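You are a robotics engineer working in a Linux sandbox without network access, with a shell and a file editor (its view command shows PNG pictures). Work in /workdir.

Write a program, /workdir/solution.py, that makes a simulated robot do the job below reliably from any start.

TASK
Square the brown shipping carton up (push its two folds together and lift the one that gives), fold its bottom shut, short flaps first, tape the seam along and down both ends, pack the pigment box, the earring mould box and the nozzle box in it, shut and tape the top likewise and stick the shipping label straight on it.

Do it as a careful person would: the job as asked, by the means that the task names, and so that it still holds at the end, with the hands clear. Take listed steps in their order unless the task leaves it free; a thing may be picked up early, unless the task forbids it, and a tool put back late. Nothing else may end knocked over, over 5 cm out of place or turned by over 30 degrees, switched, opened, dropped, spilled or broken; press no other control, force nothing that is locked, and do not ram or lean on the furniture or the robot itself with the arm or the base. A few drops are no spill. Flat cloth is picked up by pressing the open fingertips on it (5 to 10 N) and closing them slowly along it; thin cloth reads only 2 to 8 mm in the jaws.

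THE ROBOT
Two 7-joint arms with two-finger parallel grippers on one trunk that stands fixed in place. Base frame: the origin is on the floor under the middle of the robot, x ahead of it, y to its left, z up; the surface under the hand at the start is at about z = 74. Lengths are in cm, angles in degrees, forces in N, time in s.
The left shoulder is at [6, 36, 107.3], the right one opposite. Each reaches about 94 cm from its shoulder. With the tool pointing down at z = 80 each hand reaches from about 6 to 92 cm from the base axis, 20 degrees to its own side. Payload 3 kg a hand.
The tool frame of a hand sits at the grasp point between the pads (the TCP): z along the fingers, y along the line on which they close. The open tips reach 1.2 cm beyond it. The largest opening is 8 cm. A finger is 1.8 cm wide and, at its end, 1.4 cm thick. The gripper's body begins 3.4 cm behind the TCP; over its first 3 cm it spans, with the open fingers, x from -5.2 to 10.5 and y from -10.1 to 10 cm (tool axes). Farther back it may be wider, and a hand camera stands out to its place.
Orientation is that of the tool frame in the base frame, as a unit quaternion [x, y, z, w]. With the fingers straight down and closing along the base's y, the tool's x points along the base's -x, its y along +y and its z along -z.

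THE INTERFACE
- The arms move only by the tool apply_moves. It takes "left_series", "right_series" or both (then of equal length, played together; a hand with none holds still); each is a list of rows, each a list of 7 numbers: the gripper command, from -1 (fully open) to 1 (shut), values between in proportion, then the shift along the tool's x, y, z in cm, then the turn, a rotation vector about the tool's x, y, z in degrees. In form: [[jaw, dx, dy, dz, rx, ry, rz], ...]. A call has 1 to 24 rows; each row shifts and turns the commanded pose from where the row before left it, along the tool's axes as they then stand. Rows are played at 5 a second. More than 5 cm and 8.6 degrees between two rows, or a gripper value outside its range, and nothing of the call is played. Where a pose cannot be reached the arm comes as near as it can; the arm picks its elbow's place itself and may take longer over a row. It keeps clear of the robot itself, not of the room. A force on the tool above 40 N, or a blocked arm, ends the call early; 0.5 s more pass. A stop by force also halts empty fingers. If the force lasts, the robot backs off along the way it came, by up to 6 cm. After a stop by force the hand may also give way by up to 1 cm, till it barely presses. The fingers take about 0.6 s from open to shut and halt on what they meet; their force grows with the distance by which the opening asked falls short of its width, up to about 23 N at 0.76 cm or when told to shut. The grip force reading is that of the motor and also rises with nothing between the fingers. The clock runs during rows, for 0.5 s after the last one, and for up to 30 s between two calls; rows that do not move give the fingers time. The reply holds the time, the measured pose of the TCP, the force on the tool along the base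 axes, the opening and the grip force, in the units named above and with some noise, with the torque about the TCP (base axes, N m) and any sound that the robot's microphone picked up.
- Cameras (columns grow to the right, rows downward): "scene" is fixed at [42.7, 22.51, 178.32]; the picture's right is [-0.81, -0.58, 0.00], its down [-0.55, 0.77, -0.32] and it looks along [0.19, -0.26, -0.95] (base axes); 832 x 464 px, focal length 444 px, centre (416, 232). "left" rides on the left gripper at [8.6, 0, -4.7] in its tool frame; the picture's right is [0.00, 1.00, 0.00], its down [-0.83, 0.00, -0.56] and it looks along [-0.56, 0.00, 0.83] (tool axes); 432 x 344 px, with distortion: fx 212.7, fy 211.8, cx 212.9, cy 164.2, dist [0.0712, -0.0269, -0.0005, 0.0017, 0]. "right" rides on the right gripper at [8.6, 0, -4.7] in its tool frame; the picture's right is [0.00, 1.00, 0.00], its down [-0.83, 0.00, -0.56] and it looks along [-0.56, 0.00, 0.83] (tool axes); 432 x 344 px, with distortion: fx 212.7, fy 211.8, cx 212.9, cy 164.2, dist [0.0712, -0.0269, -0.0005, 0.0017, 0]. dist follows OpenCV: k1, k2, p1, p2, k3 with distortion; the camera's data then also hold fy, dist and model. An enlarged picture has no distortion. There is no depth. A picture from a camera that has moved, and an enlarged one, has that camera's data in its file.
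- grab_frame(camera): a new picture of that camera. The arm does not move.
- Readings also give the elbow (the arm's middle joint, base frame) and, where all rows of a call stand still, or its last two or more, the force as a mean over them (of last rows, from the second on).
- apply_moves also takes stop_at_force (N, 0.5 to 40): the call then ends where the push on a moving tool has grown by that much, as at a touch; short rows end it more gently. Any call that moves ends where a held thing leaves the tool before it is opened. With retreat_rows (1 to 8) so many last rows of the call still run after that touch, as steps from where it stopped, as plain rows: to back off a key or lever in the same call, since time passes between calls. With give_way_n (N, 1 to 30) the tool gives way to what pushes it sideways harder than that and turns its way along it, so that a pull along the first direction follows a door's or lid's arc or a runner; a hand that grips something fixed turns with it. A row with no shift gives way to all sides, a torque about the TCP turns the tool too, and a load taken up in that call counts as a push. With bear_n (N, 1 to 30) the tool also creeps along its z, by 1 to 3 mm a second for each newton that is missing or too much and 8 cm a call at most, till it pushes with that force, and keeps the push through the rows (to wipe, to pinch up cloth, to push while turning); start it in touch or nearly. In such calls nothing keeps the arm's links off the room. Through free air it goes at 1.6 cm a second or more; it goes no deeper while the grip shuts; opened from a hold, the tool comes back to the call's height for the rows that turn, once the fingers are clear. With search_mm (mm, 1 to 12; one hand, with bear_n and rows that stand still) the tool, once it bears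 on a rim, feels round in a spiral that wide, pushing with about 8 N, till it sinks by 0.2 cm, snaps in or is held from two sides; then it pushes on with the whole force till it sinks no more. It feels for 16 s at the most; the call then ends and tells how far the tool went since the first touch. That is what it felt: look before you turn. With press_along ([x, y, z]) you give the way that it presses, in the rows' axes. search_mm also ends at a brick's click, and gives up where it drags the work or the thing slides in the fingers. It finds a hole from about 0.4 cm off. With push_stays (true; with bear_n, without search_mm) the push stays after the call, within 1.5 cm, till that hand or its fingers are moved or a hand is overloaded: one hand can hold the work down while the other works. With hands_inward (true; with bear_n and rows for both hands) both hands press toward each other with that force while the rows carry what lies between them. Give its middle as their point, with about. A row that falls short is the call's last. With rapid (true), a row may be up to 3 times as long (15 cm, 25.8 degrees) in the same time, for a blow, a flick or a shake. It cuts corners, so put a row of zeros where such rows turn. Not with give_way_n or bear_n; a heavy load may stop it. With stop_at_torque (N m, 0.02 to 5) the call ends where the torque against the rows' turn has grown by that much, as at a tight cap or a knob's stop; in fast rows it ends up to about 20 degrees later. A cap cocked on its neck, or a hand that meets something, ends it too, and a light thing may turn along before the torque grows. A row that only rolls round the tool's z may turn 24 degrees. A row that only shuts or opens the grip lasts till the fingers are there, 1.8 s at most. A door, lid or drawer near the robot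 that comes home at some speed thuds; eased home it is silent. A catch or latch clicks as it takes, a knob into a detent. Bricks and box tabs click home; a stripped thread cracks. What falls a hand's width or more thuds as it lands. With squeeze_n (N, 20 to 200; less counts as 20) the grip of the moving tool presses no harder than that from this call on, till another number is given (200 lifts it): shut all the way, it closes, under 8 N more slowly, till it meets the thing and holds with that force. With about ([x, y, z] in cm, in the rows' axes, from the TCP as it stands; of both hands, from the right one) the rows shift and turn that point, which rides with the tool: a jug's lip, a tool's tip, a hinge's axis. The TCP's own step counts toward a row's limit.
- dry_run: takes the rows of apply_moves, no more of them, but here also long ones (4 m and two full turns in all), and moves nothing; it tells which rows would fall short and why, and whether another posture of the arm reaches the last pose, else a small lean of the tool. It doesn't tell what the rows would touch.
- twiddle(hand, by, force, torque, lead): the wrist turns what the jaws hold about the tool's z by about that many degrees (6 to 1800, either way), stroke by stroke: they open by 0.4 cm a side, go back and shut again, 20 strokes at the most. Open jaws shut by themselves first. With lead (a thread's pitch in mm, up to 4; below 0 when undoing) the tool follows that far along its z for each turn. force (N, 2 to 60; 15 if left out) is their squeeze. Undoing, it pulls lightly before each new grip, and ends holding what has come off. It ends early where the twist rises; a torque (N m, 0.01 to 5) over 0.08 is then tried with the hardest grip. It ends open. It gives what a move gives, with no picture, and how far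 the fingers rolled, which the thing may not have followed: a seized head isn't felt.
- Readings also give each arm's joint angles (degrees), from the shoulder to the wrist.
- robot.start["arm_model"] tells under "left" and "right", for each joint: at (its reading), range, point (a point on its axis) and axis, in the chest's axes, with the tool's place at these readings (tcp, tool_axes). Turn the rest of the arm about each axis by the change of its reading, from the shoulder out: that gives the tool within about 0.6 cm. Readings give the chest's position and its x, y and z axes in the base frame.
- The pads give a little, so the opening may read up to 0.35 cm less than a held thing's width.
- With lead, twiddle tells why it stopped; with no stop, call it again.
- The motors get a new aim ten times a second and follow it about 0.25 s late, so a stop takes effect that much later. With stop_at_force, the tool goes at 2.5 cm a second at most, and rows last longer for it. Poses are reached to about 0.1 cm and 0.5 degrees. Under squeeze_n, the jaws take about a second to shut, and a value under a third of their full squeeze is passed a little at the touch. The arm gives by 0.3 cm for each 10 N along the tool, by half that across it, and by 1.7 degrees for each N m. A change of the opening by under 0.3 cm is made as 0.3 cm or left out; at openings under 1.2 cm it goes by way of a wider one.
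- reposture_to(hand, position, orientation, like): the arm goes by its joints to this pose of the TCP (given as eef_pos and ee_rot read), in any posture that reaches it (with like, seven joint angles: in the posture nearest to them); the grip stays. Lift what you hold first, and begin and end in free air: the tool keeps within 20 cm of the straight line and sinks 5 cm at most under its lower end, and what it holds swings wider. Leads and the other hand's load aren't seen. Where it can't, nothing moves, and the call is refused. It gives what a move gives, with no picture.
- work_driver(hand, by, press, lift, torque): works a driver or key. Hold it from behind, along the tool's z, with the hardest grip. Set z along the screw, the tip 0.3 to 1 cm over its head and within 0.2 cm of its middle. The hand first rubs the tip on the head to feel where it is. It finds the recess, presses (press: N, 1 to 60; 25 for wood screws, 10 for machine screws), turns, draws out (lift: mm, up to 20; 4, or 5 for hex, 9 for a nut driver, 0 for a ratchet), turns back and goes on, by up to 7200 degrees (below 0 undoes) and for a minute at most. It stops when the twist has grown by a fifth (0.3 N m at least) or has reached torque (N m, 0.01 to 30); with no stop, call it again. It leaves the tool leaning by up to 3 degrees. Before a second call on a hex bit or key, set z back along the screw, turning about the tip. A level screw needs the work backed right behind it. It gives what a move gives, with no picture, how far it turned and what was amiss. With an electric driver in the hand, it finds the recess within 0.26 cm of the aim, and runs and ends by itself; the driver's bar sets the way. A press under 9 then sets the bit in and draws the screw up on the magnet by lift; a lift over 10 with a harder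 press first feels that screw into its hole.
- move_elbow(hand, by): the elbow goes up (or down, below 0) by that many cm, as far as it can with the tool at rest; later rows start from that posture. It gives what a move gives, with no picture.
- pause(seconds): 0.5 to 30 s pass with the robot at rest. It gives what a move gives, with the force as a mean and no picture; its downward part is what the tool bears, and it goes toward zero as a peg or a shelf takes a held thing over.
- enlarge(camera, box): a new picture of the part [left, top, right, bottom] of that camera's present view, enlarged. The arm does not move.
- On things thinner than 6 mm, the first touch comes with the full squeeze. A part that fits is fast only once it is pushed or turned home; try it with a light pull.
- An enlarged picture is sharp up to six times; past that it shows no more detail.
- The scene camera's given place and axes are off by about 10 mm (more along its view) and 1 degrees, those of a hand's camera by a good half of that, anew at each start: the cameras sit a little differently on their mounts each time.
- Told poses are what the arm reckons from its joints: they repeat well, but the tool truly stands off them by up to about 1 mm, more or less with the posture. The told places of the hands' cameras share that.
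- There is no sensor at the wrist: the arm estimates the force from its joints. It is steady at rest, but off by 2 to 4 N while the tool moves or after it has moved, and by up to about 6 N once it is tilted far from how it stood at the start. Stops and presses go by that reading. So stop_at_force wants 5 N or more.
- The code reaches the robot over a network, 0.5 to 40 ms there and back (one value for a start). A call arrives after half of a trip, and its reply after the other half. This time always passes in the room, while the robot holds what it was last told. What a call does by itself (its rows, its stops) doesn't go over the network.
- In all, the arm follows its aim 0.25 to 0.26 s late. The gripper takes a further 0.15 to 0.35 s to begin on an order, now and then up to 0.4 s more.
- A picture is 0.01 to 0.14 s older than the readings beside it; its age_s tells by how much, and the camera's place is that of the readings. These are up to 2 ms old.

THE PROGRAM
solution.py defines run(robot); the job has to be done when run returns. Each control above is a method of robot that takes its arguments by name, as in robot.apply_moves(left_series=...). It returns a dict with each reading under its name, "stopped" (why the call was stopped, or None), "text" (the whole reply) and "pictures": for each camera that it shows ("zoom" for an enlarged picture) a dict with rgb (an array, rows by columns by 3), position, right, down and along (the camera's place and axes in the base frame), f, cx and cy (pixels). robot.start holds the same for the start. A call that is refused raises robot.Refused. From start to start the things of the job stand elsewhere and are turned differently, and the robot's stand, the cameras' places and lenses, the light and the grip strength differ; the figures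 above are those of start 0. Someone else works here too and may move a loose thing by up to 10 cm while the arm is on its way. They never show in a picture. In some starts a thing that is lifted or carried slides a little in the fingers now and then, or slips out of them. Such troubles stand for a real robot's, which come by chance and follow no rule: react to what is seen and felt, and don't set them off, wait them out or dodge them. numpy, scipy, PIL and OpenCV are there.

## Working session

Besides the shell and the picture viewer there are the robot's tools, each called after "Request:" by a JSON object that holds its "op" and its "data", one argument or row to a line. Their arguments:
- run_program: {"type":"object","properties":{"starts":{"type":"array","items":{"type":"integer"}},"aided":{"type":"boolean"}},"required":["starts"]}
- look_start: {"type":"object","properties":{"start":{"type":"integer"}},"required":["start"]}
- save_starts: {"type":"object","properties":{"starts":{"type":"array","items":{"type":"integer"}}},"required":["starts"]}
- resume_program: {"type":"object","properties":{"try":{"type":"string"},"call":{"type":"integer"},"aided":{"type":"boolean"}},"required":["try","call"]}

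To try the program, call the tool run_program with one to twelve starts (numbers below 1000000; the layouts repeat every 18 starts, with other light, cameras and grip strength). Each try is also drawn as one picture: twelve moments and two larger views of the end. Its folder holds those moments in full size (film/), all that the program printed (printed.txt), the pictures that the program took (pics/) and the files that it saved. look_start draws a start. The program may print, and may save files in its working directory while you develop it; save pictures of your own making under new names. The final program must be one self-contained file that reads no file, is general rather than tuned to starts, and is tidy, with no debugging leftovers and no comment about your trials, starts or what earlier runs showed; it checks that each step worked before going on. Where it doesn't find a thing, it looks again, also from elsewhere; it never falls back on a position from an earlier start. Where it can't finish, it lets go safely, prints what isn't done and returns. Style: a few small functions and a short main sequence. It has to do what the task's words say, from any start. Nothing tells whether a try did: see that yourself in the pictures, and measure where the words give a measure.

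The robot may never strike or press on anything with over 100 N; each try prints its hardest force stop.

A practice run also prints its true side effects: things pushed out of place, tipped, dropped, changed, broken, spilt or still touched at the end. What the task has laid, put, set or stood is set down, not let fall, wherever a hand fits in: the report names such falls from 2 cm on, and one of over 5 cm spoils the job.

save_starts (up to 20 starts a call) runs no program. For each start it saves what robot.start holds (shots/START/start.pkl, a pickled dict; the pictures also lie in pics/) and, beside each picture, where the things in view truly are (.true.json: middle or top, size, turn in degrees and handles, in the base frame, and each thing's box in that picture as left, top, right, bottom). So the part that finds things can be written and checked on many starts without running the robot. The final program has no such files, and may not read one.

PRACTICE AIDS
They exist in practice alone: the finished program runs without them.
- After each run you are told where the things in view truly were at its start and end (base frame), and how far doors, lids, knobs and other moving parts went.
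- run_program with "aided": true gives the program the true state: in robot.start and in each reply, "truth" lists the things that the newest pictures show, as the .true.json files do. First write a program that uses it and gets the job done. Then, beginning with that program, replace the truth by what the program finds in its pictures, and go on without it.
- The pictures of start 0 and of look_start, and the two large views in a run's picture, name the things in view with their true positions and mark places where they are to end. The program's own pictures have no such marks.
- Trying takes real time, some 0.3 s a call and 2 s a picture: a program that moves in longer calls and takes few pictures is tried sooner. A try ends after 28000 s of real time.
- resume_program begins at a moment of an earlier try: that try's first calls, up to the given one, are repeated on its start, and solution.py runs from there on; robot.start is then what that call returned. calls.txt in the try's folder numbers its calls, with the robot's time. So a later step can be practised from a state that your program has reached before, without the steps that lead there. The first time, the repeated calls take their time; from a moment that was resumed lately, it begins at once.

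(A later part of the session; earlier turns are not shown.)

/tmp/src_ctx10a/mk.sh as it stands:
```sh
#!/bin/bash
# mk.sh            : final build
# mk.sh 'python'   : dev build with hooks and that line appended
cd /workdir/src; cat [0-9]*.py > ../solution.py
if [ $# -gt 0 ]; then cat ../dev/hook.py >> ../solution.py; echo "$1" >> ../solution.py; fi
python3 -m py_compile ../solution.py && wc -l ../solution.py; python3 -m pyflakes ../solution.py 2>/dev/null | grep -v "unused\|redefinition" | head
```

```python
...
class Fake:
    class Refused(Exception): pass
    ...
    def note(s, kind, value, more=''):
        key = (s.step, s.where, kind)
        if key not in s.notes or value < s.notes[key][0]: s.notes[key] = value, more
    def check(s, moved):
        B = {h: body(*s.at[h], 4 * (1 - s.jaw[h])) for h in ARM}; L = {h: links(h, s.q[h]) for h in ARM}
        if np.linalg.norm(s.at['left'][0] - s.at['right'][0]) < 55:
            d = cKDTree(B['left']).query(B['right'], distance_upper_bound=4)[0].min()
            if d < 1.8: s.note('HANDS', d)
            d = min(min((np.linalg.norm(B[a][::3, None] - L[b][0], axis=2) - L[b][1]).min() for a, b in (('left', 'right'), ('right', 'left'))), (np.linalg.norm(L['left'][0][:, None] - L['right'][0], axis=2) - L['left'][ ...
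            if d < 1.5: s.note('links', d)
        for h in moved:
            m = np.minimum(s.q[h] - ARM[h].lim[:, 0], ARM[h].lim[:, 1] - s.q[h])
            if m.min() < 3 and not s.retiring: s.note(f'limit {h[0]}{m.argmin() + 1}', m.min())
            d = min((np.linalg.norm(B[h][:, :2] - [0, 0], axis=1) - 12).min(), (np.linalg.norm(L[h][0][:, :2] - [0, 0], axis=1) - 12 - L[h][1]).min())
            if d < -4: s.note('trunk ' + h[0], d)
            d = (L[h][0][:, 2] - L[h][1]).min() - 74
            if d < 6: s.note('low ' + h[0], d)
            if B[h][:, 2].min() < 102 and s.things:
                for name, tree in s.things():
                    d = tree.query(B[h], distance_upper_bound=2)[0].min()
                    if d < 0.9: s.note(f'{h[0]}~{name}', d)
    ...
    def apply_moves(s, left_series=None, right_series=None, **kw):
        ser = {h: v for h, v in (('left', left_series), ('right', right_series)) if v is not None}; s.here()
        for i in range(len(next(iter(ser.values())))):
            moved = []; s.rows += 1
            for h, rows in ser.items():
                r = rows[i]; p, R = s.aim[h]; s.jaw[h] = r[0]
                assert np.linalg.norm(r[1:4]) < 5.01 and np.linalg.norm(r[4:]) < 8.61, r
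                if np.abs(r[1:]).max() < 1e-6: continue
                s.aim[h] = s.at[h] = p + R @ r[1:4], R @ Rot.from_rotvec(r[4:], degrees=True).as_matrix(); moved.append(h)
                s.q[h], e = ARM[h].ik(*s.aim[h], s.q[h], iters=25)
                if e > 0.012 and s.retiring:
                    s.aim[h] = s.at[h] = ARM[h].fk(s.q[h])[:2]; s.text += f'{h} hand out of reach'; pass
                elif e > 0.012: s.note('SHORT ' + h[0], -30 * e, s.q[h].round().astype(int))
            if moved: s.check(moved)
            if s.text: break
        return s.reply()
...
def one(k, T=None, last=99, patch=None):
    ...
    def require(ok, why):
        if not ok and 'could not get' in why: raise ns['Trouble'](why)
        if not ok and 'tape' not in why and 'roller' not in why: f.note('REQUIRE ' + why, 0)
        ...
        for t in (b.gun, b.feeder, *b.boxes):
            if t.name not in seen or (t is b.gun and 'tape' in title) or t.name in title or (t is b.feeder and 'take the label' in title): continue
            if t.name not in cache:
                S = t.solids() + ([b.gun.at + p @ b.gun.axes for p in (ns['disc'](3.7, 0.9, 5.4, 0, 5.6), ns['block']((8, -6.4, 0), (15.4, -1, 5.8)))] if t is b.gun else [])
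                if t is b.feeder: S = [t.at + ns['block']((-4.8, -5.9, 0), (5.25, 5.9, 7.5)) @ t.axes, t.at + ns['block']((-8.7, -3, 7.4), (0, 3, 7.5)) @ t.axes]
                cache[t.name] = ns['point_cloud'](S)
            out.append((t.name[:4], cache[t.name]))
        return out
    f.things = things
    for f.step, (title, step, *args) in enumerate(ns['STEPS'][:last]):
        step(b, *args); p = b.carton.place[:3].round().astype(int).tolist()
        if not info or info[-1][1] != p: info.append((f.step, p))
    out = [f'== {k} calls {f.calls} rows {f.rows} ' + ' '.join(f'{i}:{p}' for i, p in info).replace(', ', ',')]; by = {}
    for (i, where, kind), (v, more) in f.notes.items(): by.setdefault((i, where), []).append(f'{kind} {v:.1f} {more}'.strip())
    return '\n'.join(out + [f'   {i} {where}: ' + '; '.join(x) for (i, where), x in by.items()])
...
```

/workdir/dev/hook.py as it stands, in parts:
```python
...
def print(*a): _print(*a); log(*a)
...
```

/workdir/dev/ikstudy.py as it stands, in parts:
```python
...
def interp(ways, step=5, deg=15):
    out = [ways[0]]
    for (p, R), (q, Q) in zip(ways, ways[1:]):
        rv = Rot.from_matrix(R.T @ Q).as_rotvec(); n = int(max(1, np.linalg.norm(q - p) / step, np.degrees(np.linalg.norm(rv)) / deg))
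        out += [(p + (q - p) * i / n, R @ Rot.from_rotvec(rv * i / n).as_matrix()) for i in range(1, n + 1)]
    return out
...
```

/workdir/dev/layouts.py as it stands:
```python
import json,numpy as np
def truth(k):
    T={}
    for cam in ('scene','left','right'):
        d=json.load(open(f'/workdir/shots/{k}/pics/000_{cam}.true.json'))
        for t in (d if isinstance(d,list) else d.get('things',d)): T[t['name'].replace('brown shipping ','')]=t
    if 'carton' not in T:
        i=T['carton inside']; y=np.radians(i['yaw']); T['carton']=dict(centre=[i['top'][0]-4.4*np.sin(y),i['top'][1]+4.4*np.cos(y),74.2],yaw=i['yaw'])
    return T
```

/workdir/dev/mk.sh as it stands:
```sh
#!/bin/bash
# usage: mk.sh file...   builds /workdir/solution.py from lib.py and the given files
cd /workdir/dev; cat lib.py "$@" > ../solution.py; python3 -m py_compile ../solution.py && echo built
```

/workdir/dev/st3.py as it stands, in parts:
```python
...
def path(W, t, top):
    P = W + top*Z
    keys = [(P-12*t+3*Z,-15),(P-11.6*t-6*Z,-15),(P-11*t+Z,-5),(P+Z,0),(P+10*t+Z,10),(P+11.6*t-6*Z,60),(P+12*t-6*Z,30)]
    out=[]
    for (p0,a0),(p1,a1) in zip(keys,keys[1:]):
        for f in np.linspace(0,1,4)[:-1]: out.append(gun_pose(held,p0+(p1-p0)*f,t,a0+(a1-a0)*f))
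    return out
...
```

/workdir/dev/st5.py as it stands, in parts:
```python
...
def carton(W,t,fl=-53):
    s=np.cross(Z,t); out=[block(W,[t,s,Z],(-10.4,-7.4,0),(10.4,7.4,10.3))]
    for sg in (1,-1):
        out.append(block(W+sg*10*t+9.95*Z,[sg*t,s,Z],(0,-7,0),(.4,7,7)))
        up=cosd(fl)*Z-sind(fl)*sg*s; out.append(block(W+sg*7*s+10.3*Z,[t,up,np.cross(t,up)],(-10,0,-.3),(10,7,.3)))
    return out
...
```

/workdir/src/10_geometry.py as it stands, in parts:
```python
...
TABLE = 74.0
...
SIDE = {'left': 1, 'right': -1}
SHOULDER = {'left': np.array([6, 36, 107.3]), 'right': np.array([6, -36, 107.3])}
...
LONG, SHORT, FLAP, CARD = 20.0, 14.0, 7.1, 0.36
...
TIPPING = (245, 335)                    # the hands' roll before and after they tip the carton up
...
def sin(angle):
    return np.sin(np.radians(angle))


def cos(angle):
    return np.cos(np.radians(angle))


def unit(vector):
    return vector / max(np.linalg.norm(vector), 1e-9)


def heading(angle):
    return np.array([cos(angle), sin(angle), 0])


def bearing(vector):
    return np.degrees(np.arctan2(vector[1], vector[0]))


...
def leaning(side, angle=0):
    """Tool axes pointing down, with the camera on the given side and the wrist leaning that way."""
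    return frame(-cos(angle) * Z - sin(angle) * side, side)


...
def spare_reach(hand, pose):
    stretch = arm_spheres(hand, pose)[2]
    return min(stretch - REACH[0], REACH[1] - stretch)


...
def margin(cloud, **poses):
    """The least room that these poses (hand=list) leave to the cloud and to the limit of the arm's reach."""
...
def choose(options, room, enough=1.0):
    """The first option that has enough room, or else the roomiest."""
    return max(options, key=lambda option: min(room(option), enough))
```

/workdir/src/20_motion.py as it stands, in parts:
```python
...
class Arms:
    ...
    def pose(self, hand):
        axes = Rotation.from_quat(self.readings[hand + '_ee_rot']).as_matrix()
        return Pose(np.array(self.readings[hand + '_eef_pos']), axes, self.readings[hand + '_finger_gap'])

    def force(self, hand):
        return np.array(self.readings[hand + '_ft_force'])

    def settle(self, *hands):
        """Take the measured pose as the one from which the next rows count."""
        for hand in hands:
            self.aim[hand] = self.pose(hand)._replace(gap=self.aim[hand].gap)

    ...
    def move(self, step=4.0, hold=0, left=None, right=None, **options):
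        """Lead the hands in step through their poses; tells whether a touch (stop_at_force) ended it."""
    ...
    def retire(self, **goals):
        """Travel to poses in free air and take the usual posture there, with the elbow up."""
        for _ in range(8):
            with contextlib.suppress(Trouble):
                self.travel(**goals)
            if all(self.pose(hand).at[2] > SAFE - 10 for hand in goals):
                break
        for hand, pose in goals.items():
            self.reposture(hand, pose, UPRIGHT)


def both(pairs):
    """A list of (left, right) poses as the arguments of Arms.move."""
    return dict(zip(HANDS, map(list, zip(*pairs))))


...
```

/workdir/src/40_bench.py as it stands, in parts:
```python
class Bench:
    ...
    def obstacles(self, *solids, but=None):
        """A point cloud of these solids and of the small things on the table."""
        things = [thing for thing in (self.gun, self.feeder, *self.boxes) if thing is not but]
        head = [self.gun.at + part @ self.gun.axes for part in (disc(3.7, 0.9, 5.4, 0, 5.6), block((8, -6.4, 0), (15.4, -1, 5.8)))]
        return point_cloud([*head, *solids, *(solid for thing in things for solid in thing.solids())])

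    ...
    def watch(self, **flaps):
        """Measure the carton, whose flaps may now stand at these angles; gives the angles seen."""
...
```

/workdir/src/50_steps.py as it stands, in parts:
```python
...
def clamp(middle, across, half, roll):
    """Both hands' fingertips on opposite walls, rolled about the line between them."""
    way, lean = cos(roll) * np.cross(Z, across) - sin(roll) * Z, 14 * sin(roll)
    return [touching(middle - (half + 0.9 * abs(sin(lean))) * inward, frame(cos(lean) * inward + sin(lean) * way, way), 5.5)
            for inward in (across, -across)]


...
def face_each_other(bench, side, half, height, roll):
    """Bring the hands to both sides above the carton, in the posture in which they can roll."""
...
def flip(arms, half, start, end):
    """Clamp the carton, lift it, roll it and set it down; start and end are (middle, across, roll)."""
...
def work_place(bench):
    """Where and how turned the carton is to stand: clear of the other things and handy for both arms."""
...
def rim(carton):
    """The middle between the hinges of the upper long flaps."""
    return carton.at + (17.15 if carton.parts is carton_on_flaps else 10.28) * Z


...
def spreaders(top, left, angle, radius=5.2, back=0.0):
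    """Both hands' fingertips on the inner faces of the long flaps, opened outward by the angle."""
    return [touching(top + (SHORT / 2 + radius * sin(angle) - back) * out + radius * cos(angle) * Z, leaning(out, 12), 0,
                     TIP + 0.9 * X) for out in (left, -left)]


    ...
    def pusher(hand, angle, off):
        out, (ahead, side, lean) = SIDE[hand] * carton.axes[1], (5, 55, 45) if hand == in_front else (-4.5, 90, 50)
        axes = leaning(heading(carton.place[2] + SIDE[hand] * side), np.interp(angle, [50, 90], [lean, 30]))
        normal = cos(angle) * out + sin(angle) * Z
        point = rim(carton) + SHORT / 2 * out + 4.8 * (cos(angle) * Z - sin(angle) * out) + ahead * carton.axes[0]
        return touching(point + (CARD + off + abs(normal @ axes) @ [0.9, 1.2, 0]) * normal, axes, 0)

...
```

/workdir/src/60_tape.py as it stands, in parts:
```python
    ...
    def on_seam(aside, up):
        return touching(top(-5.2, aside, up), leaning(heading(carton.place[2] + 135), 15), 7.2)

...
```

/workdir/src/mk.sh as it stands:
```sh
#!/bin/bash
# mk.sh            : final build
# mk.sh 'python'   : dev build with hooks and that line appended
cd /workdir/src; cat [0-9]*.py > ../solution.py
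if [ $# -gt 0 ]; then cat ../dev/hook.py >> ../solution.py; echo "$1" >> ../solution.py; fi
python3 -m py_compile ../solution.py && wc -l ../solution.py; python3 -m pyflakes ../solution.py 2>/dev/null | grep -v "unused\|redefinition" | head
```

```bash
cd /workdir/dev; python3 - <<'E'
from layouts import truth
import numpy as np
for k in range(18):
    T=truth(k); c=T['carton']; y=np.radians(c['yaw']); F=np.array(c['centre'][:2])+7*np.array([np.cos(y),np.sin(y)])
    print(k,'F',F.round().astype(int),round(c['yaw']),' '.join(f"{n[:4]}{np.round(T[n]['centre'][:2]).astype(int).tolist()}{round(T[n]['yaw'])}".replace(' ','') for n in ('red tape gun','label feeder','pigment box','earring mould box','nozzle box') if n in T))
E
time OMP_NUM_THREADS=1 python3 ghost.py | cut -c1-200 | grep -v "^   [0-9]* [a-z_<:0-9]*: trunk . -[0-9.]*$"
```

```text
0 F [61 -9] -77 red[64,21]4 labe[70,39]-118 pigm[82,-18]136 earr[80,-34]-104 nozz[77,1]-175
1 F [ 38 -24] -73 red[44,12]-4 labe[43,34]-78 pigm[61,-16]-90 earr[62,-28]-140 nozz[57,-7]-175
2 F [ 52 -14] -101 red[61,18]-5 labe[61,35]-102 pigm[74,-24]79 earr[62,-43]155 nozz[73,-9]115
3 F [ 64 -30] -89 red[69,11]-7 labe[71,28]-86 pigm[70,-4]-62 earr[83,-19]-104 nozz[81,-4]135
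4 F [ 60 -22] -77 red[68,18]-4 labe[70,40]-64 pigm[83,-12]79 earr[85,-32]-9 nozz[79,-2]-169
5 F [ 63 -23] -76 red[74,11]-7 labe[72,29]-77 pigm[81,-18]82 earr[82,-32]-84 nozz[86,-9]-23
6 F [ 66 -31] -100 red[80,5]4 labe[77,27]-77 pigm[93,-17]113 earr[83,-48]158 nozz[89,-31]94
7 F [ 56 -13] -101 red[60,19]1 labe[56,40]-53 pigm[76,-23]-108 earr[78,4]92 nozz[71,7]94
8 F [ 57 -20] -75 red[62,11]4 labe[58,30]-58 pigm[78,-14]167 earr[79,-26]27 nozz[77,-5]70
9 F [ 56 -22] -102 red[63,15]0 labe[53,32]-83 pigm[77,-18]151 earr[81,-6]-179 nozz[68,1]156
10 F [ 56 -36] -55 red[57,11]-2 labe[62,27]-94 pigm[59,-9]148 earr[75,-19]60 nozz[72,-4]155
11 F [ 56 -18] -97 red[62,16]8 labe[70,35]-117 pigm[77,-22]-69 earr[76,-34]-130 nozz[79,-3]-31
12 F [ 52 -18] -86 red[60,15]-8 labe[63,32]-102 pigm[78,-12]134 earr[72,-26]59 nozz[76,0]14
13 F [ 57 -27] -66 red[64,13]-2 labe[64,29]-71 pigm[79,-19]-82 earr[79,-44]-103 nozz[68,-1]-71
14 F [ 61 -28] -108 red[69,7]11 pigm[83,-34]45 earr[78,-49]125 nozz[86,-12]-35
15 F [ 51 -10] -112 red[65,18]-4 labe[55,39]-87 pigm[74,-8]24 earr[70,-24]-65 nozz[75,4]-57
16 F [ 59 -27] -96 red[66,7]3 labe[72,29]-52 pigm[82,-12]-19 earr[80,-43]-178 nozz[78,-31]72
17 F [45 -4] -83 red[59,26]-5 labe[52,42]-94 pigm[69,-4]-138 earr[68,-20]143 nozz[64,10]170
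== 0 calls 361 rows 2807 0:[59,-2,-77] 1:[62,-13,-77] 2:[59,-17,90] 3:[59,-17,21] 8:[58,-17,21] 12:[58,-29,21] 13:[58,-24,21] 15:[59,-17,21] 19:[58,-17,21]
== 1 calls 364 rows 2741 0:[36,-17,-73] 1:[39,-29,-73] 2:[44,-22,90] 3:[44,-22,35] 8:[43,-22,35] 10:[43,-22,7] 12:[39,-9,7] 15:[45,-22,34] 19:[44,-22,34]
   0 lookout:619: SHORT r -2.2 [  8 -61  10 173   9  67 -22]; limit r4 1.0
   19 lay_tape:1010: links 0.9
   19 lay_tape:1012: links -5.9
   19 lay_tape:1014: links -5.4
   19 lay_tape:1015: links -2.7
   22 stick_label:1210: limit r4 1.0; HANDS 1.6
   22 stick_label:1211: HANDS 1.1
   22 stick_label:1214: HANDS 1.7
== 2 calls 360 rows 2746 0:[53,-8,-101] 1:[51,-19,-101] 2:[57,-14,90] 3:[57,-14,26] 8:[56,-15,26] 12:[53,-14,26] 14:[49,-14,26] 15:[59,-16,21] 19:[58,-17,21]
   1 square_up:702: l~tape 0.5
   1 square_up:703: l~tape 0.6
== 3 calls 348 rows 2780 0:[64,-24,-89] 1:[64,-27,-89] 2:[61,-30,90] 3:[61,-30,5] 8:[60,-31,5] 13:[61,-45,5] 15:[61,-20,15] 19:[60,-21,15]
   2 flip:767: l~pigm 0.6
   2 flip:768: l~pigm 0.4
   2 flip:769: l~pigm 0.2
   7 push:902: HANDS 1.6
== 4 calls 348 rows 2652 0:[58,-15,-77] 1:[61,-27,-77] 2:[59,-16,90] 3:[59,-16,21] 8:[58,-16,21] 13:[57,-12,21] 15:[59,-16,21] 19:[58,-16,21]
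== 5 calls 359 rows 2780 0:[61,-16,-76] 1:[64,-28,-76] 2:[60,-17,90] 3:[60,-17,20] 8:[59,-17,20] 12:[60,-8,20] 14:[60,-28,20] 15:[60,-17,20] 19:[59,-17,20]
   14 take_box:1110: r~tape 0.5
== 6 calls 370 rows 2933 0:[67,-24,-100] 2:[63,-25,90] 3:[63,-25,8] 8:[62,-25,8] 12:[63,-41,8] 13:[63,-21,8] 14:[63,-16,8] 15:[63,-25,8] 19:[62,-25,8]
   1 square_up:705: l~tape 0.1
   7 push:902: HANDS 1.6
   18 push:902: HANDS 1.6
== 7 calls 347 rows 2654 0:[58,-7,-101] 1:[55,-18,-101] 2:[59,-15,90] 3:[59,-15,22] 8:[59,-16,22] 12:[53,-13,22] 15:[59,-15,22] 19:[59,-16,22]
   1 square_up:702: l~tape 0.1
   1 square_up:703: l~tape 0.1
   1 square_up:704: l~tape 0.3
   1 square_up:705: l~tape 0.2
== 8 calls 358 rows 2781 0:[56,-13,-75] 1:[59,-24,-75] 2:[59,-20,90] 3:[59,-20,18] 12:[58,-30,18] 13:[54,-10,18] 15:[59,-20,18]
   12 take_box:1110: r~nozz 0.8
== 9 calls 348 rows 2714 0:[58,-15,-102] 1:[55,-27,-102] 2:[56,-14,90] 3:[56,-14,27] 8:[56,-15,27] 12:[57,-32,27] 15:[59,-16,21] 19:[58,-16,21]
   2 flip:767: l~nozz 0.8
   2 flip:768: l~nozz 0.8
   22 stick_label:1210: HANDS 0.7
   22 stick_label:1211: HANDS 0.8
   22 stick_label:1214: HANDS 1.4
   22 stick_label:1215: links 1.4
== 10 calls 360 rows 2868 0:[52,-30,-55] 1:[56,-35,-55] 2:[53,-36,90] 3:[53,-36,6] 8:[52,-36,6] 13:[53,-46,6] 15:[59,-22,16] 19:[58,-22,16]
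   0 lookout:619: HANDS 1.4
   0 survey:664: HANDS 1.4
   2 flip:768: l~pigm 0.3
   2 flip:769: l~pigm 0.1
   7 push:902: HANDS 1.6
   14 lower_into:1125: limit r7 2.3
== 11 calls 335 rows 2569 0:[57,-11,-97] 1:[56,-23,-97] 2:[58,-16,90] 3:[58,-16,22] 15:[59,-16,21]
   1 square_up:702: l~tape 0.8
== 12 calls 357 rows 2749 0:[52,-11,-86] 1:[53,-23,-86] 2:[57,-16,90] 3:[57,-16,23] 12:[53,-18,23] 13:[53,-13,23] 15:[57,-16,23]
   2 flip:769: l~tape 0.6
   14 take_box:1110: r~tape 0.7
== 13 calls 354 rows 2729 0:[55,-21,-66] 1:[59,-32,-66] 2:[54,-19,90] 3:[54,-19,24] 14:[54,-22,24] 15:[59,-19,18]
   8 take_gun:957: r~labe 0.5
   8 lay_gun_down:967: r~labe 0.5
   19 take_gun:957: r~labe 0.5
   19 lay_gun_down:967: r~labe 0.5
== 14 calls 358 rows 2825 0:[63,-21,-108] 1:[61,-27,-108] 2:[59,-26,90] 3:[59,-26,12] 8:[58,-26,12] 13:[58,-23,12] 14:[58,-28,12] 15:[59,-26,12] 19:[58,-26,12]
== 15 calls 356 rows 2716 0:[54,-3,-112] 1:[49,-14,-112] 2:[54,-12,90] 3:[54,-12,32] 10:[54,-12,21] 12:[48,-20,21] 15:[58,-16,23]
   1 square_up:702: l~tape 0.3
   1 square_up:703: l~tape 0.2
   1 square_up:704: l~tape 0.7
   1 square_up:705: l~tape 0.7
== 16 calls 368 rows 2871 0:[60,-20,-96] 1:[58,-32,-96] 2:[57,-23,90] 3:[57,-23,18] 8:[56,-23,18] 12:[56,-27,18] 13:[56,-22,18] 14:[56,-17,18] 15:[57,-23,18] 19:[56,-23,18]
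== 17 calls 347 rows 2643 0:[44,3,-83] 1:[45,-9,-83] 2:[50,-12,90] 3:[50,-12,35] 8:[49,-13,35] 10:[49,-13,18] 15:[52,-16,31] 19:[51,-17,31]
real	3m35.043s
user	6m47.955s
sys	0m0.250s
```

```bash
cd /workdir; grep -n "stop_at_force" src/*.py; grep -h "out of reach" runs/08*/log.txt | cut -c1-330 | sort | uniq | head -8; grep -rh "out of reach" runs/0[3-6]*/printed.txt | cut -c1-500 | head -5; git -C /workdir status 2>/dev/null | head -3; ls runs | tail -5
```

```text
src/20_motion.py:44:        """Lead the hands in step through their poses; tells whether a touch (stop_at_force) ended it."""
src/20_motion.py:75:        require(not stopped or 'stop_at_force' in options, f'a move was stopped: {stopped}')
   . 146 push:850 l[ 2  5 -2] left hand out of reach, approached as far as the arm can: row 9 (row 9: the arm is stretched; short by 1.0 cm and 0.0 degrees)
   . 148 rise:235  left hand out of reach, approached as far as the arm can: row 2 (row 2: the arm is stretched; short by 2.3 cm and 0.0 degrees)
   . 164 push:850 l[-1  5  1] r[-1 -3  3] left hand out of reach, approached as far as the arm can: row 6 (row 6: the arm is stretched; short by 0.8 cm and 0.0 degrees)
   . 166 rise:235 l[0 4 1] left hand out of reach, approached as far as the arm can: row 1 (row 1: the arm is stretched; short by 1.2 cm and 0.0 degrees)
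   . 167 rise:235  left hand out of reach, approached as far as the arm can: row 2 (row 2: the arm is stretched; short by 2.7 cm and 0.0 degrees)
   . 168 rise:235 l[0 5 1] left hand out of reach, approached as far as the arm can: row 1 (row 1: the arm is stretched; short by 1.0 cm and 0.0 degrees)
   . 169 rise:235  left hand out of reach, approached as far as the arm can: row 1 (row 1: the arm is stretched; short by 2.6 cm and 0.0 degrees)
   . 179 travel:240  left hand out of reach, approached as far as the arm can: row 8 (row 8: the arm is stretched; short by 1.2 cm and 5.0 degrees)
  >> left hand out of reach, approached as far as the arm can: row 3 (row 3: the arm would meet the other arm; short by 2.2 cm and 0.0 degrees)
  >> left hand out of reach, approached as far as the arm can: row 5 (row 5: the arm would meet the other arm; short by 0.4 cm and 0.0 degrees)
  >> left hand out of reach, approached as far as the arm can: row 1 (row 1: the arm would meet the other arm; short by 0.7 cm and 0.0 degrees)
  >> left hand out of reach, approached as far as the arm can: row 3 (row 3: the arm would meet the other arm; short by 0.4 cm and 0.0 degrees)
  >> left hand out of reach, approached as far as the arm can: row 1 (row 1: the arm would meet the other arm; short by 0.7 cm and 0.0 degrees)
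083_start1
083_start3
084_start1
084_start10
084_start3
```

```bash
cd /workdir; grep -h "out of reach" runs/*/log.txt runs/*/printed.txt 2>/dev/null | grep -o "out of reach.*" | sed 's/[0-9.]\+/N/g' | sort | uniq -c | sort -rn | head -20; ls runs/084_start10; grep -n "^19[23] \|^ *19[23]" runs/084_start10/calls.txt | cut -c1-600
```

```text
     23 out of reach, approached as far as the arm can: row N (row N: the arm is stretched; short by N cm and N degrees)
     16 out of reach, approached as far as the arm can: row N (row N: the arm would meet the other arm; short by N cm and N degrees)
     15 out of reach, approached as far as the arm can: row N (row N: joint N at its end (N is at the shoulder); short by N cm and N degrees)
      9 out of reach, approached as far as the arm can: row N (row N: joint N, N at its end (N is at the shoulder); short by N cm and N degrees)
      4 out of reach, approached as far as the arm can: row N (row N: joint N, N, N at its end (N is at the shoulder); short by N cm and N degrees)
      2 out of reach, approached as far as the arm can: row N (row N: joint N at its end (N is at the shoulder); short by N cm and N degrees) right hand out of reach, approached as far as the arm can: row N (row N: joint N at its end (N is at the shoulder); short by N cm and N degrees)
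      2 out of reach' in r['text']: raise RuntimeError('held back')
      1 out of reach, approached as far as the arm can: row N (row N: the arm would meet the robot's body; short by N cm and N degrees)
L001.jpg
L002.jpg
L003.jpg
L004.jpg
L005.jpg
L006.jpg
L007.jpg
L008.jpg
L009.jpg
L010.jpg
L011.jpg
L012.jpg
L013.jpg
L014.jpg
L015.jpg
L016.jpg
L017.jpg
L018.jpg
L019.jpg
L020.jpg
L021.jpg
L022.jpg
L023.jpg
L024.jpg
L025.jpg
L026.jpg
L027.jpg
L028.jpg
L029.jpg
L030.jpg
L031.jpg
L032.jpg
L033.jpg
L034.jpg
L035.jpg
L036.jpg
L037.jpg
calls.txt
film
film.png
joints.txt
log.txt
pics
printed.txt
solution.py
state01.json
state02.json
state03.json
state04.json
state05.json
state06.json
state07.json
state08.json
192:192 346.4 s apply_moves
193:193 348.0 s apply_moves
```

```bash
cd /workdir; cp -r src /tmp/src_ctx11a; python3 - <<'E'
import sys; sys.path.insert(0,'dev'); from ed import sub
sub('20','''"""Lead the hands in step through their poses; tells whether a touch (stop_at_force) ended it."""''','''"""Lead the hands in step through their poses, and rest at the end for so many rows."""''')
sub('20','''        paths = {hand: path + path[-1:] * hold for hand, path in paths.items()}
        return any(self.play({hand: path[i:i + 24] for hand, path in paths.items()}, options)
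                   for i in range(0, max(map(len, paths.values())), 24))

    def play(self, paths, options):
''','''        paths = {hand: path + path[-1:] * hold for hand, path in paths.items()}
        while any(paths.values()):
            played = self.play({hand: path[:24] for hand, path in paths.items()}, options)
            paths = {hand: path[played:] for hand, path in paths.items()}

    def play(self, paths, options):
        """Send one call; gives the number of rows played, since a row that falls a little short ends it."""
''')
sub('20','''        self.aim.update({hand: path[-1] for hand, path in paths.items()})
        stopped = self.readings['stopped']
        short = [hand for hand in paths if hand + ' hand out of reach' in self.readings['text']]
        misses = [np.linalg.norm(self.pose(hand).at - self.aim[hand].at) for hand in short]
        self.settle(*(paths if stopped else short))
        require(max(misses, default=0) < 1, 'a hand could not get where it had to')
        require(not stopped or 'stop_at_force' in options, f'a move was stopped: {stopped}')
        return bool(stopped)
''','''        stopped = self.readings['stopped']
        short = dict(re.findall(r'(\\w+) hand out of reach\\D*(\\d+)', self.readings['text']))
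        played = min(map(int, short.values()), default=24)
        self.aim.update({hand: path[:played][-1] for hand, path in paths.items()})
        misses = [np.linalg.norm(self.pose(hand).at - self.aim[hand].at) for hand in short]
        self.settle(*(paths if stopped else short))
        require(not stopped, f'a move was stopped: {stopped}')
        require(max(misses, default=0) < 0.95, 'a hand could not get where it had to')
        return played
''')
sub('20','''    def force(self, hand):
        return np.array(self.readings[hand + '_ft_force'])

''','')
# flips
sub('50','''def flip(arms, half, start, end):
    """Clamp the carton, lift it, roll it and set it down; start and end are (middle, across, roll)."""
    def at(part, slack=-0.45, height=None):
        middle, across, roll = (first + part * (last - first) for first, last in zip(start, end))
        middle = middle if height is None else np.array([*middle[:2], TABLE + height])
        return clamp(middle, unit(across), half + slack, roll)
    arms.move(**both([at(0, 1.5)]))
    arms.move(0.6, 2, **both([at(0)]))
    arms.move(2, **both([at(part, height=18) for part in np.linspace(0, 1, 31)] + [at(1, height=end[0][2] - TABLE + 1.5)]))
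    arms.move(0.6, 2, **both([at(1)]))
    arms.move(0.4, **both([at(1, 0.5)]))
    arms.move(**both([at(1, 2), at(1, 4, 30)]))
''','''def flip(bench, half, start, end, parts, place):
    """Clamp the carton, lift it, roll it and set it down as this model; start and end are (middle, across, roll)."""
    arms = bench.arms

    def at(part, slack=-0.45, height=None):
        middle, across, roll = (first + part * (last - first) for first, last in zip(start, end))
        middle = middle if height is None else np.array([*middle[:2], TABLE + height])
        return clamp(middle, unit(across), half + slack, roll)
    arms.move(**both([at(0, 1.5)]))
    arms.move(0.6, 2, **both([at(0)]))
    arms.move(2, **both(at(part, height=18) for part in np.linspace(0, 1, 31)))
    bench.carton.parts, bench.carton.place = parts, np.array([*place, bench.carton.place[3], 0, 0, 0, 0])
    arms.move(2, **both([at(1, height=end[0][2] - TABLE + 1.5)]))
    arms.move(0.6, 2, **both([at(1)]))
    arms.move(0.4, **both([at(1, 0.5)]))
    arms.move(**both([at(1, 2), at(1, 4, 30)]))
    bench.watch()


def spots_near(bench, point):
    """Places on the table where the carton might stand, the nearest to the point first."""
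    spots = [bench.first_middle + [dx, dy, 0] for dx in range(-3, 8) for dy in range(-16, 19, 2)]
    return sorted(spots, key=lambda spot: np.linalg.norm(spot[:2] - point[:2]))
''')
sub('50','''        return min(35, bearing(spot - SHOULDER['right']) + 0.9 * (60 - spot[0]))
''','''        arm = (spot - SHOULDER['right'])[:2]
        return min(45, bearing(arm) + 1.3 * max(0, 58 - np.linalg.norm(arm)))
''')
sub('50','''        pairs = [clamp(spot + 2.14 * X + 12 * Z, -Y, LONG / 2 + 2, TIPPING[1]), clamp(spot + 11.4 * Z, across, SHORT / 2 + 2, 90),
                 clamp(spot + 6.2 * Z, across, SHORT / 2 + 2, 270), spreaders(spot + 17 * Z, left, 0, 10, 1)]
''','''        pairs = [clamp(spot + 11.4 * Z, across, SHORT / 2 + 2, 90), clamp(spot + 6.2 * Z, across, SHORT / 2 + 2, 270),
                 spreaders(spot + 17 * Z, left, 0, 10, 1)]
''')
sub('50','''    spots = [bench.first_middle + [dx, dy, 0] for dx in range(-3, 8) for dy in range(-14, 15, 2)]
    spot = choose(sorted(spots, key=lambda spot: np.linalg.norm(spot[:2] - [59, -16])), room, 1.5)
''','''    spot = choose(spots_near(bench, [59, -16]), room, 1.5)
''')
sub('50','''    arms, carton, goal = bench.arms, bench.carton, np.array([*work_place(bench)[:2], TABLE])
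    face_each_other(bench, 0, LONG / 2 + CARD, 10, TIPPING[0])
    along, skew = carton.axes[0], carton.place[3]
    middle = carton.at + 9.5 * (Z + cos(skew) * along)
    flip(arms, LONG / 2 + CARD, (middle, along, TIPPING[0]), (goal + 2.14 * X + 12.05 * Z, -Y, TIPPING[1]))
    carton.parts, carton.place = carton_on_flaps, np.array([*goal[:2], 90, skew, 0, 0, 0, 0])
    bench.watch()
''','''    carton, cloud, half, held = bench.carton, bench.obstacles(), LONG / 2 + CARD, np.array([2.14, 0, 12.05])

    def room(spot):
        pairs = (clamp(spot + held, -Y, half + slack, TIPPING[1]) for slack in (0, 2))
        return min(cloud.query(spot + 2 * Z)[0] - 12, margin(cloud, **both(pairs)))
    if carton.parts is lying_carton:
        goal = choose(spots_near(bench, work_place(bench)), room, 2.7)
        face_each_other(bench, 0, half, 10, TIPPING[0])
        middle = carton.at + 9.5 * (Z + cos(carton.place[3]) * carton.axes[0])
        flip(bench, half, (middle, carton.axes[0], TIPPING[0]), (goal + held, -Y, TIPPING[1]), carton_on_flaps, [*goal[:2], 90])
''')
sub('50','''    arms, carton, half = bench.arms, bench.carton, SHORT / 2 + CARD
    face_each_other(bench, -90, half, 13, 90)
    flip(arms, half, (carton.at + 11.4 * Z, -carton.axes[1], 90), (carton.at + 6.2 * Z, -carton.axes[1], 270))
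    carton.parts, carton.place[4:] = carton_on_bottom, 0
    bench.watch()
''','''    carton, half = bench.carton, SHORT / 2 + CARD
    if carton.parts is carton_on_flaps:
        face_each_other(bench, -90, half, 13, 90)
        middle, across = carton.at, -carton.axes[1]
        flip(bench, half, (middle + 11.4 * Z, across, 90), (middle + 6.2 * Z, across, 270), carton_on_bottom, carton.place[:3])
''')
sub('50','''        out, (ahead, side, lean) = SIDE[hand] * carton.axes[1], (5, 55, 45) if hand == in_front else (-4.5, 90, 50)
        axes = leaning(heading(carton.place[2] + SIDE[hand] * side), np.interp(angle, [50, 90], [lean, 30]))
        normal = cos(angle) * out + sin(angle) * Z
        point = rim(carton) + SHORT / 2 * out + 4.8 * (cos(angle) * Z - sin(angle) * out) + ahead * carton.axes[0]
''','''        out = SIDE[hand] * carton.axes[1]
        axes, normal = leaning(out, np.interp(angle, [50, 90], [50, 35])), cos(angle) * out + sin(angle) * Z
        point = rim(carton) + SHORT / 2 * out + 4.5 * (cos(angle) * Z - sin(angle) * out)
''')
sub('50','''    in_front = 'left'
    if spare_reach('left', pusher('left', 90, 0)) < 1:
        in_front = 'right'
''','')
sub('60','left=[on_seam(0, 12), on_seam(0, 6)]','left=[on_seam(3, 8.5), on_seam(0, 6.5)]')
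E
cd dev; python3 - <<'E'
s=open('ghost.py').read()
s=s.replace("s.text += f'{h} hand out of reach'; pass","s.text += f'{h} hand out of reach: row {i + 1}'")
s=s.replace("            if d < -4: s.note('trunk ' + h[0], d)\n","""            if h == 'left' and L[h][0][:, 1].max() > 56: s.note('wall', 64 - L[h][0][:, 1].max())
            if h == 'right' and s.where.startswith(('lay_tape', 'tape_seam', 'lay_gun')) and s.jaw[h] > .9:
                g = s.grip; P = s.at[h][0] + (g.at + np.array([[-15.2, -1.77, 2.9], [-11, -1.77, 2.9]]) @ g.axes.T) @ s.at[h][1].T; P = np.vstack([P, s.at[h][0] + s.at[h][1] @ [9, 0, -7]])
                d = np.linalg.norm(P[:, :2] - [6, -36], axis=1).min()
                if d < 18: s.note('shoulder', d)
""")
s=s.replace("    f.things = things\n","    f.things = things; f.grip = ns['gun_grip']()\n")
open('ghost.py','w').write(s)
E
time OMP_NUM_THREADS=1 python3 ghost.py | cut -c1-200
```

```text
multiprocessing.pool.RemoteTraceback: 
"""
Traceback (most recent call last):
  File "/workdir/dev/ghost.py", line 114, in one
    step(b, *args); p = b.carton.place[:3].round().astype(int).tolist()
    ~~~~^^^^^^^^^^
  File "solution", line 811, in stand_on_top_flaps
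  File "solution", line 774, in flip
  File "solution", line 644, in watch
  File "solution", line 637, in stand_back
  File "solution", line 277, in retire
  File "solution", line 263, in travel
  File "solution", line 230, in move
  File "solution", line 240, in play
  File "/workdir/dev/ghost.py", line 65, in apply_moves
    assert np.linalg.norm(r[1:4]) < 5.01 and np.linalg.norm(r[4:]) < 8.61, r
           ^^^^^^^^^^^^^^^^^^^^^^^^^^^^^^^^^^^^^^^^^^^^^^^^^^^^^^^^^^^^^^
AssertionError: [-1.0, -0.4099434052742954, -0.46585345827173624, -0.3458765256755961, -3.2421064868420104, 3.6035967297447846, 9.26656353259011]
"""

The above exception was the direct cause of the following exception:

Traceback (most recent call last):
  File "/workdir/dev/ghost.py", line 121, in <module>
    for text in Pool(2).imap(one, [int(a) for a in sys.argv[1:]] or range(18)): print(text, flush=True)
                ~~~~~~~~~~~~^^^^^^^^^^^^^^^^^^^^^^^^^^^^^^^^^^^^^^^^^^^^^^^^^^
AssertionError: [-1.0, -0.4099434052742954, -0.46585345827173624, -0.3458765256755961, -3.2421064868420104, 3.6035967297447846, 9.26656353259011]

real	0m4.432s
user	0m7.735s
sys	0m0.165s
```

```bash
cd /workdir; python3 - <<'E'
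import sys; sys.path.insert(0,'dev'); from ed import sub
sub('20','with contextlib.suppress(Trouble):','with contextlib.suppress(Trouble, self.robot.Refused):')
sub('dev/ghost.py','assert np.linalg.norm(r[1:4]) < 5.01 and np.linalg.norm(r[4:]) < 8.61, r','if not (np.linalg.norm(r[1:4]) < 5.01 and np.linalg.norm(r[4:]) < 8.61): raise s.Refused(str(r))')
E
cd dev; time OMP_NUM_THREADS=1 python3 ghost.py | cut -c1-200
```

```text
== 0 calls 364 rows 2778 0:[59,-2,-77] 1:[62,-13,-77] 2:[59,-23,90] 3:[59,-17,22] 8:[58,-17,22] 12:[58,-29,22] 13:[58,-24,22] 15:[59,-17,22] 19:[58,-17,22]
== 1 calls 368 rows 2762 0:[36,-17,-73] 1:[39,-29,-73] 2:[36,-22,90] 3:[43,-22,45] 8:[42,-22,45] 10:[42,-22,5] 12:[39,-9,5] 15:[45,-24,40] 19:[44,-24,40]
   0 lookout:619: SHORT r -2.2 [  8 -61  10 173   9  67 -22]; limit r4 1.0
   7 fold_long_flaps:921: limit l6 1.0; SHORT l -1.9 [-50 -33 116 155  -3 -32  40]
   7 push:915: limit l6 1.4
   8 lay_tape:1020: links -3.9
   8 lay_tape:1022: links -5.5
   8 lay_tape:1024: links -5.8
   8 lay_tape:1025: links -4.1
   8 lay_tape:1027: links 0.6
   8 lay_tape:1028: links 0.9
   8 lay_tape:1033: links -0.9
   8 lay_tape:1035: shoulder 16.6
   8 lay_tape:1036: shoulder 16.2
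   8 lay_tape:1038: shoulder 16.2
   8 lay_tape:1039: shoulder 16.4
   8 lay_tape:1043: shoulder 16.4
   8 lay_tape:1045: shoulder 17.4
   8 lay_gun_down:974: shoulder 17.8
   8 lay_gun_down:976: shoulder 17.1
   18 fold_long_flaps:919: limit l6 1.0
   18 fold_long_flaps:921: SHORT l -9.9 [ 82  33 -19 148   8 -32  13]; limit l6 1.0
   18 push:915: SHORT l -5.9 [ 83  35 -23 140   4 -32  16]; limit l6 1.0
   18 fold_long_flaps:929: limit l6 2.7
   19 lay_tape:1020: links -3.3
   19 lay_tape:1022: links -6.1
   19 lay_tape:1024: links -5.7
   19 lay_tape:1025: links -2.7
   19 lay_tape:1033: links 0.1
   19 lay_tape:1035: shoulder 16.6
   19 lay_tape:1036: shoulder 15.9
   19 lay_tape:1038: shoulder 15.9
   19 lay_tape:1039: shoulder 16.3
   19 lay_tape:1043: shoulder 16.3
   19 lay_tape:1045: shoulder 17.6
   19 lay_gun_down:976: shoulder 17.3
   22 stick_label:1220: limit r4 1.0; SHORT r -0.5 [  13  -25    8  173   63   29 -110]; HANDS 1.6
   22 stick_label:1221: HANDS 1.1
   22 stick_label:1224: HANDS 1.7
== 2 calls 364 rows 2749 0:[53,-8,-101] 1:[51,-19,-101] 2:[49,-14,90] 3:[57,-16,25] 8:[56,-17,25] 12:[53,-14,25] 14:[49,-14,25] 15:[59,-16,22] 19:[58,-17,22]
   1 square_up:702: l~tape 0.5
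   1 square_up:703: l~tape 0.6
== 3 calls 353 rows 2769 0:[64,-24,-89] 1:[64,-27,-89] 2:[61,-36,90] 3:[61,-20,17] 8:[60,-21,17] 13:[61,-45,17] 15:[61,-16,19] 19:[60,-17,19]
   2 flip:773: limit l7 2.9
   14 lower_into:1132: limit r7 1.3
   14 lower_into:1135: limit r7 1.0
== 4 calls 351 rows 2646 0:[58,-15,-77] 1:[61,-27,-77] 2:[59,-16,90] 3:[59,-16,22] 8:[58,-16,22] 13:[57,-12,22] 15:[59,-16,22] 19:[58,-16,22]
== 5 calls 362 rows 2768 0:[61,-16,-76] 1:[64,-28,-76] 2:[60,-21,90] 3:[60,-17,20] 8:[59,-17,20] 12:[60,-8,20] 14:[60,-28,20] 15:[60,-17,20] 19:[59,-17,20]
   14 take_box:1120: r~tape 0.5
== 6 calls 374 rows 2905 0:[67,-24,-100] 2:[67,-25,90] 3:[63,-19,16] 8:[62,-20,16] 12:[63,-41,16] 13:[63,-21,16] 14:[63,-16,16] 15:[63,-19,16] 19:[62,-20,16]
   1 square_up:705: l~tape 0.1
   2 flip:773: limit l7 1.0
== 7 calls 350 rows 2655 0:[58,-7,-101] 1:[55,-18,-101] 2:[53,-21,90] 3:[59,-15,22] 8:[59,-16,22] 12:[53,-13,22] 15:[59,-15,22] 19:[59,-16,22]
   1 square_up:702: l~tape 0.1
   1 square_up:703: l~tape 0.1
   1 square_up:704: l~tape 0.3
   1 square_up:705: l~tape 0.2
== 8 calls 362 rows 2758 0:[56,-13,-75] 1:[59,-24,-75] 2:[54,-30,90] 3:[56,-18,26] 12:[54,-35,26] 13:[54,-10,26] 15:[56,-18,26]
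   12 take_box:1120: r~nozz 0.8
   12 lower_into:1135: limit r7 1.0
   12 lower_into:1138: limit r7 1.0
== 9 calls 351 rows 2710 0:[58,-15,-102] 1:[55,-27,-102] 2:[53,-18,90] 3:[57,-16,25] 8:[57,-17,25] 12:[57,-32,25] 15:[59,-16,22] 19:[58,-17,22]
   14 lower_into:1138: limit r7 1.1
   22 stick_label:1220: HANDS 0.7
   22 stick_label:1221: HANDS 0.8
   22 stick_label:1224: HANDS 1.4
   22 stick_label:1225: links 1.3
== 10 calls 383 rows 2968 0:[52,-30,-55] 1:[56,-35,-55] 2:[60,-38,90] 3:[53,-26,25] 8:[52,-26,25] 10:[52,-26,12] 12:[53,-31,12] 13:[53,-51,12] 15:[59,-18,21] 19:[58,-18,21]
   0 lookout:619: HANDS 1.4
   0 survey:664: HANDS 1.4
   8 lay_tape:1036: shoulder 16.3
   8 lay_tape:1038: shoulder 16.6
   8 lay_tape:1039: shoulder 17.6
   8 lay_tape:1043: shoulder 17.8
   14 lower_into:1132: limit r7 2.9
   14 lower_into:1135: limit r7 1.0; SHORT r -2.8 [  15    3  -34  143    3   35 -208]
== 11 calls 340 rows 2567 0:[57,-11,-97] 1:[56,-23,-97] 2:[53,-24,90] 3:[58,-16,23] 15:[59,-16,22]
   1 square_up:702: l~tape 0.8
== 12 calls 361 rows 2735 0:[52,-11,-86] 1:[53,-23,-86] 2:[51,-16,90] 3:[58,-16,23] 12:[53,-18,23] 13:[53,-13,23] 15:[59,-16,22]
   14 take_box:1120: r~tape 0.7
== 13 calls 369 rows 2794 0:[55,-21,-66] 1:[59,-32,-66] 2:[54,-25,90] 3:[58,-17,23] 12:[54,-17,23] 14:[54,-22,23] 15:[58,-15,24]
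   8 take_gun:967: r~labe 0.5
   8 lay_gun_down:977: r~labe 0.5
   19 take_gun:967: r~labe 0.5
   19 lay_gun_down:977: r~labe 0.5
== 14 calls 350 rows 2675 0:[63,-21,-108] 1:[61,-27,-108] 2:[58,-26,90] 3:[58,-18,23] 8:[57,-18,23] 14:[58,-28,23] 15:[58,-18,23] 19:[57,-18,23]
== 15 calls 360 rows 2711 0:[54,-3,-112] 1:[49,-14,-112] 2:[53,-12,90] 3:[54,-12,32] 10:[54,-12,21] 12:[48,-20,21] 15:[58,-16,24]
   1 square_up:702: l~tape 0.3
   1 square_up:703: l~tape 0.2
   1 square_up:704: l~tape 0.7
   1 square_up:705: l~tape 0.7
== 16 calls 348 rows 2638 0:[60,-20,-96] 1:[58,-32,-96] 2:[56,-25,90] 3:[56,-17,27] 8:[55,-17,27] 12:[56,-22,27] 15:[56,-17,27] 19:[55,-17,27]
   12 take_box:1120: l~tape 0.8
== 17 calls 350 rows 2641 0:[44,3,-83] 1:[45,-9,-83] 2:[49,-12,90] 3:[50,-12,39] 8:[49,-13,39] 10:[49,-13,17] 15:[52,-16,34] 19:[51,-17,34]
   7 fold_long_flaps:921: SHORT l -3.9 [   8    2   39  144  163   15 -174]; limit l5 1.0
   7 push:915: limit l5 1.1
   8 lay_tape:1036: shoulder 17.1
   8 lay_tape:1038: shoulder 17.3
   19 lay_tape:1036: shoulder 17.1
   19 lay_tape:1038: shoulder 17.4
real	3m32.792s
user	6m40.779s
sys	0m0.159s
```

```bash
cd /workdir; python3 - <<'E'
import sys; sys.path.insert(0,'dev'); from ed import sub
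sub('50','''        axes, normal = leaning(out, np.interp(angle, [50, 90], [50, 35])), cos(angle) * out + sin(angle) * Z
''','''        axes = leaning(heading(min(carton.place[2], 22) + 90 * SIDE[hand]), np.interp(angle, [50, 90], [47, 35]))
        normal = cos(angle) * out + sin(angle) * Z
''')
sub('70','''        place = np.r_[spot[:2], carton.place[2:]]
''','''        place = np.r_[spot[:2], min(carton.place[2], bearing(spot - SHOULDER['right']) + 12), carton.place[3:]]
''')
E
cd dev; time OMP_NUM_THREADS=1 python3 ghost.py 1 3 10 17 15 8 | cut -c1-200
```

```text
== 1 calls 368 rows 2754 0:[36,-17,-73] 1:[39,-29,-73] 2:[36,-22,90] 3:[43,-22,45] 8:[42,-22,45] 10:[42,-22,5] 12:[39,-9,5] 15:[45,-24,40] 19:[44,-24,40]
   0 lookout:619: SHORT r -2.2 [  8 -61  10 173   9  67 -22]; limit r4 1.0
   8 lay_tape:1021: links -3.9
   8 lay_tape:1023: links -5.5
   8 lay_tape:1025: links -5.8
   8 lay_tape:1026: links -4.1
   8 lay_tape:1028: links 0.6
   8 lay_tape:1029: links 0.9
   8 lay_tape:1034: links -0.9
   8 lay_tape:1036: shoulder 16.6
   8 lay_tape:1037: shoulder 16.2
   8 lay_tape:1039: shoulder 16.2
   8 lay_tape:1040: shoulder 16.4
   8 lay_tape:1044: shoulder 16.4
   8 lay_tape:1046: shoulder 17.4
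   8 lay_gun_down:975: shoulder 17.8
   8 lay_gun_down:977: shoulder 17.1
   19 lay_tape:1021: links -3.3
   19 lay_tape:1023: links -6.1
   19 lay_tape:1025: links -5.7
   19 lay_tape:1026: links -2.7
   19 lay_tape:1034: links 0.1
   19 lay_tape:1036: shoulder 16.6
   19 lay_tape:1037: shoulder 15.9
   19 lay_tape:1039: shoulder 15.9
   19 lay_tape:1040: shoulder 16.3
   19 lay_tape:1044: shoulder 16.3
   19 lay_tape:1046: shoulder 17.6
   19 lay_gun_down:977: shoulder 17.3
   22 stick_label:1221: limit r4 1.0; SHORT r -0.5 [  13  -25    8  173   63   29 -110]; HANDS 1.6
   22 stick_label:1222: HANDS 1.1
   22 stick_label:1225: HANDS 1.7
== 3 calls 354 rows 2768 0:[64,-24,-89] 1:[64,-27,-89] 2:[61,-36,90] 3:[61,-20,17] 8:[60,-21,17] 13:[61,-45,2] 15:[61,-16,19] 19:[60,-17,19]
   2 flip:773: limit l7 2.9
== 10 calls 383 rows 2951 0:[52,-30,-55] 1:[56,-35,-55] 2:[60,-38,90] 3:[53,-26,25] 8:[52,-26,25] 10:[52,-26,12] 12:[53,-31,12] 13:[53,-46,0] 15:[59,-18,21] 19:[58,-18,21]
   0 lookout:619: HANDS 1.4
   0 survey:664: HANDS 1.4
   8 lay_tape:1037: shoulder 16.3
   8 lay_tape:1039: shoulder 16.6
   8 lay_tape:1040: shoulder 17.6
   8 lay_tape:1044: shoulder 17.8
== 17 calls 350 rows 2637 0:[44,3,-83] 1:[45,-9,-83] 2:[49,-12,90] 3:[50,-12,39] 8:[49,-13,39] 10:[49,-13,17] 15:[52,-16,34] 19:[51,-17,34]
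   8 lay_tape:1037: shoulder 17.1
   8 lay_tape:1039: shoulder 17.3
   19 lay_tape:1037: shoulder 17.1
   19 lay_tape:1039: shoulder 17.4
== 15 calls 360 rows 2707 0:[54,-3,-112] 1:[49,-14,-112] 2:[53,-12,90] 3:[54,-12,32] 10:[54,-12,21] 12:[48,-20,21] 15:[58,-16,24]
   1 square_up:702: l~tape 0.3
   1 square_up:703: l~tape 0.2
   1 square_up:704: l~tape 0.7
   1 square_up:705: l~tape 0.7
== 8 calls 361 rows 2744 0:[56,-13,-75] 1:[59,-24,-75] 2:[54,-30,90] 3:[56,-18,26] 12:[58,-30,19] 13:[54,-10,19] 15:[56,-18,26]
   12 take_box:1121: r~nozz 0.8
real	1m6.665s
user	2m9.100s
sys	0m0.159s
```

```bash
cd /workdir; src/mk.sh "TRIES=2"
```

```text
1386 ../solution.py
```

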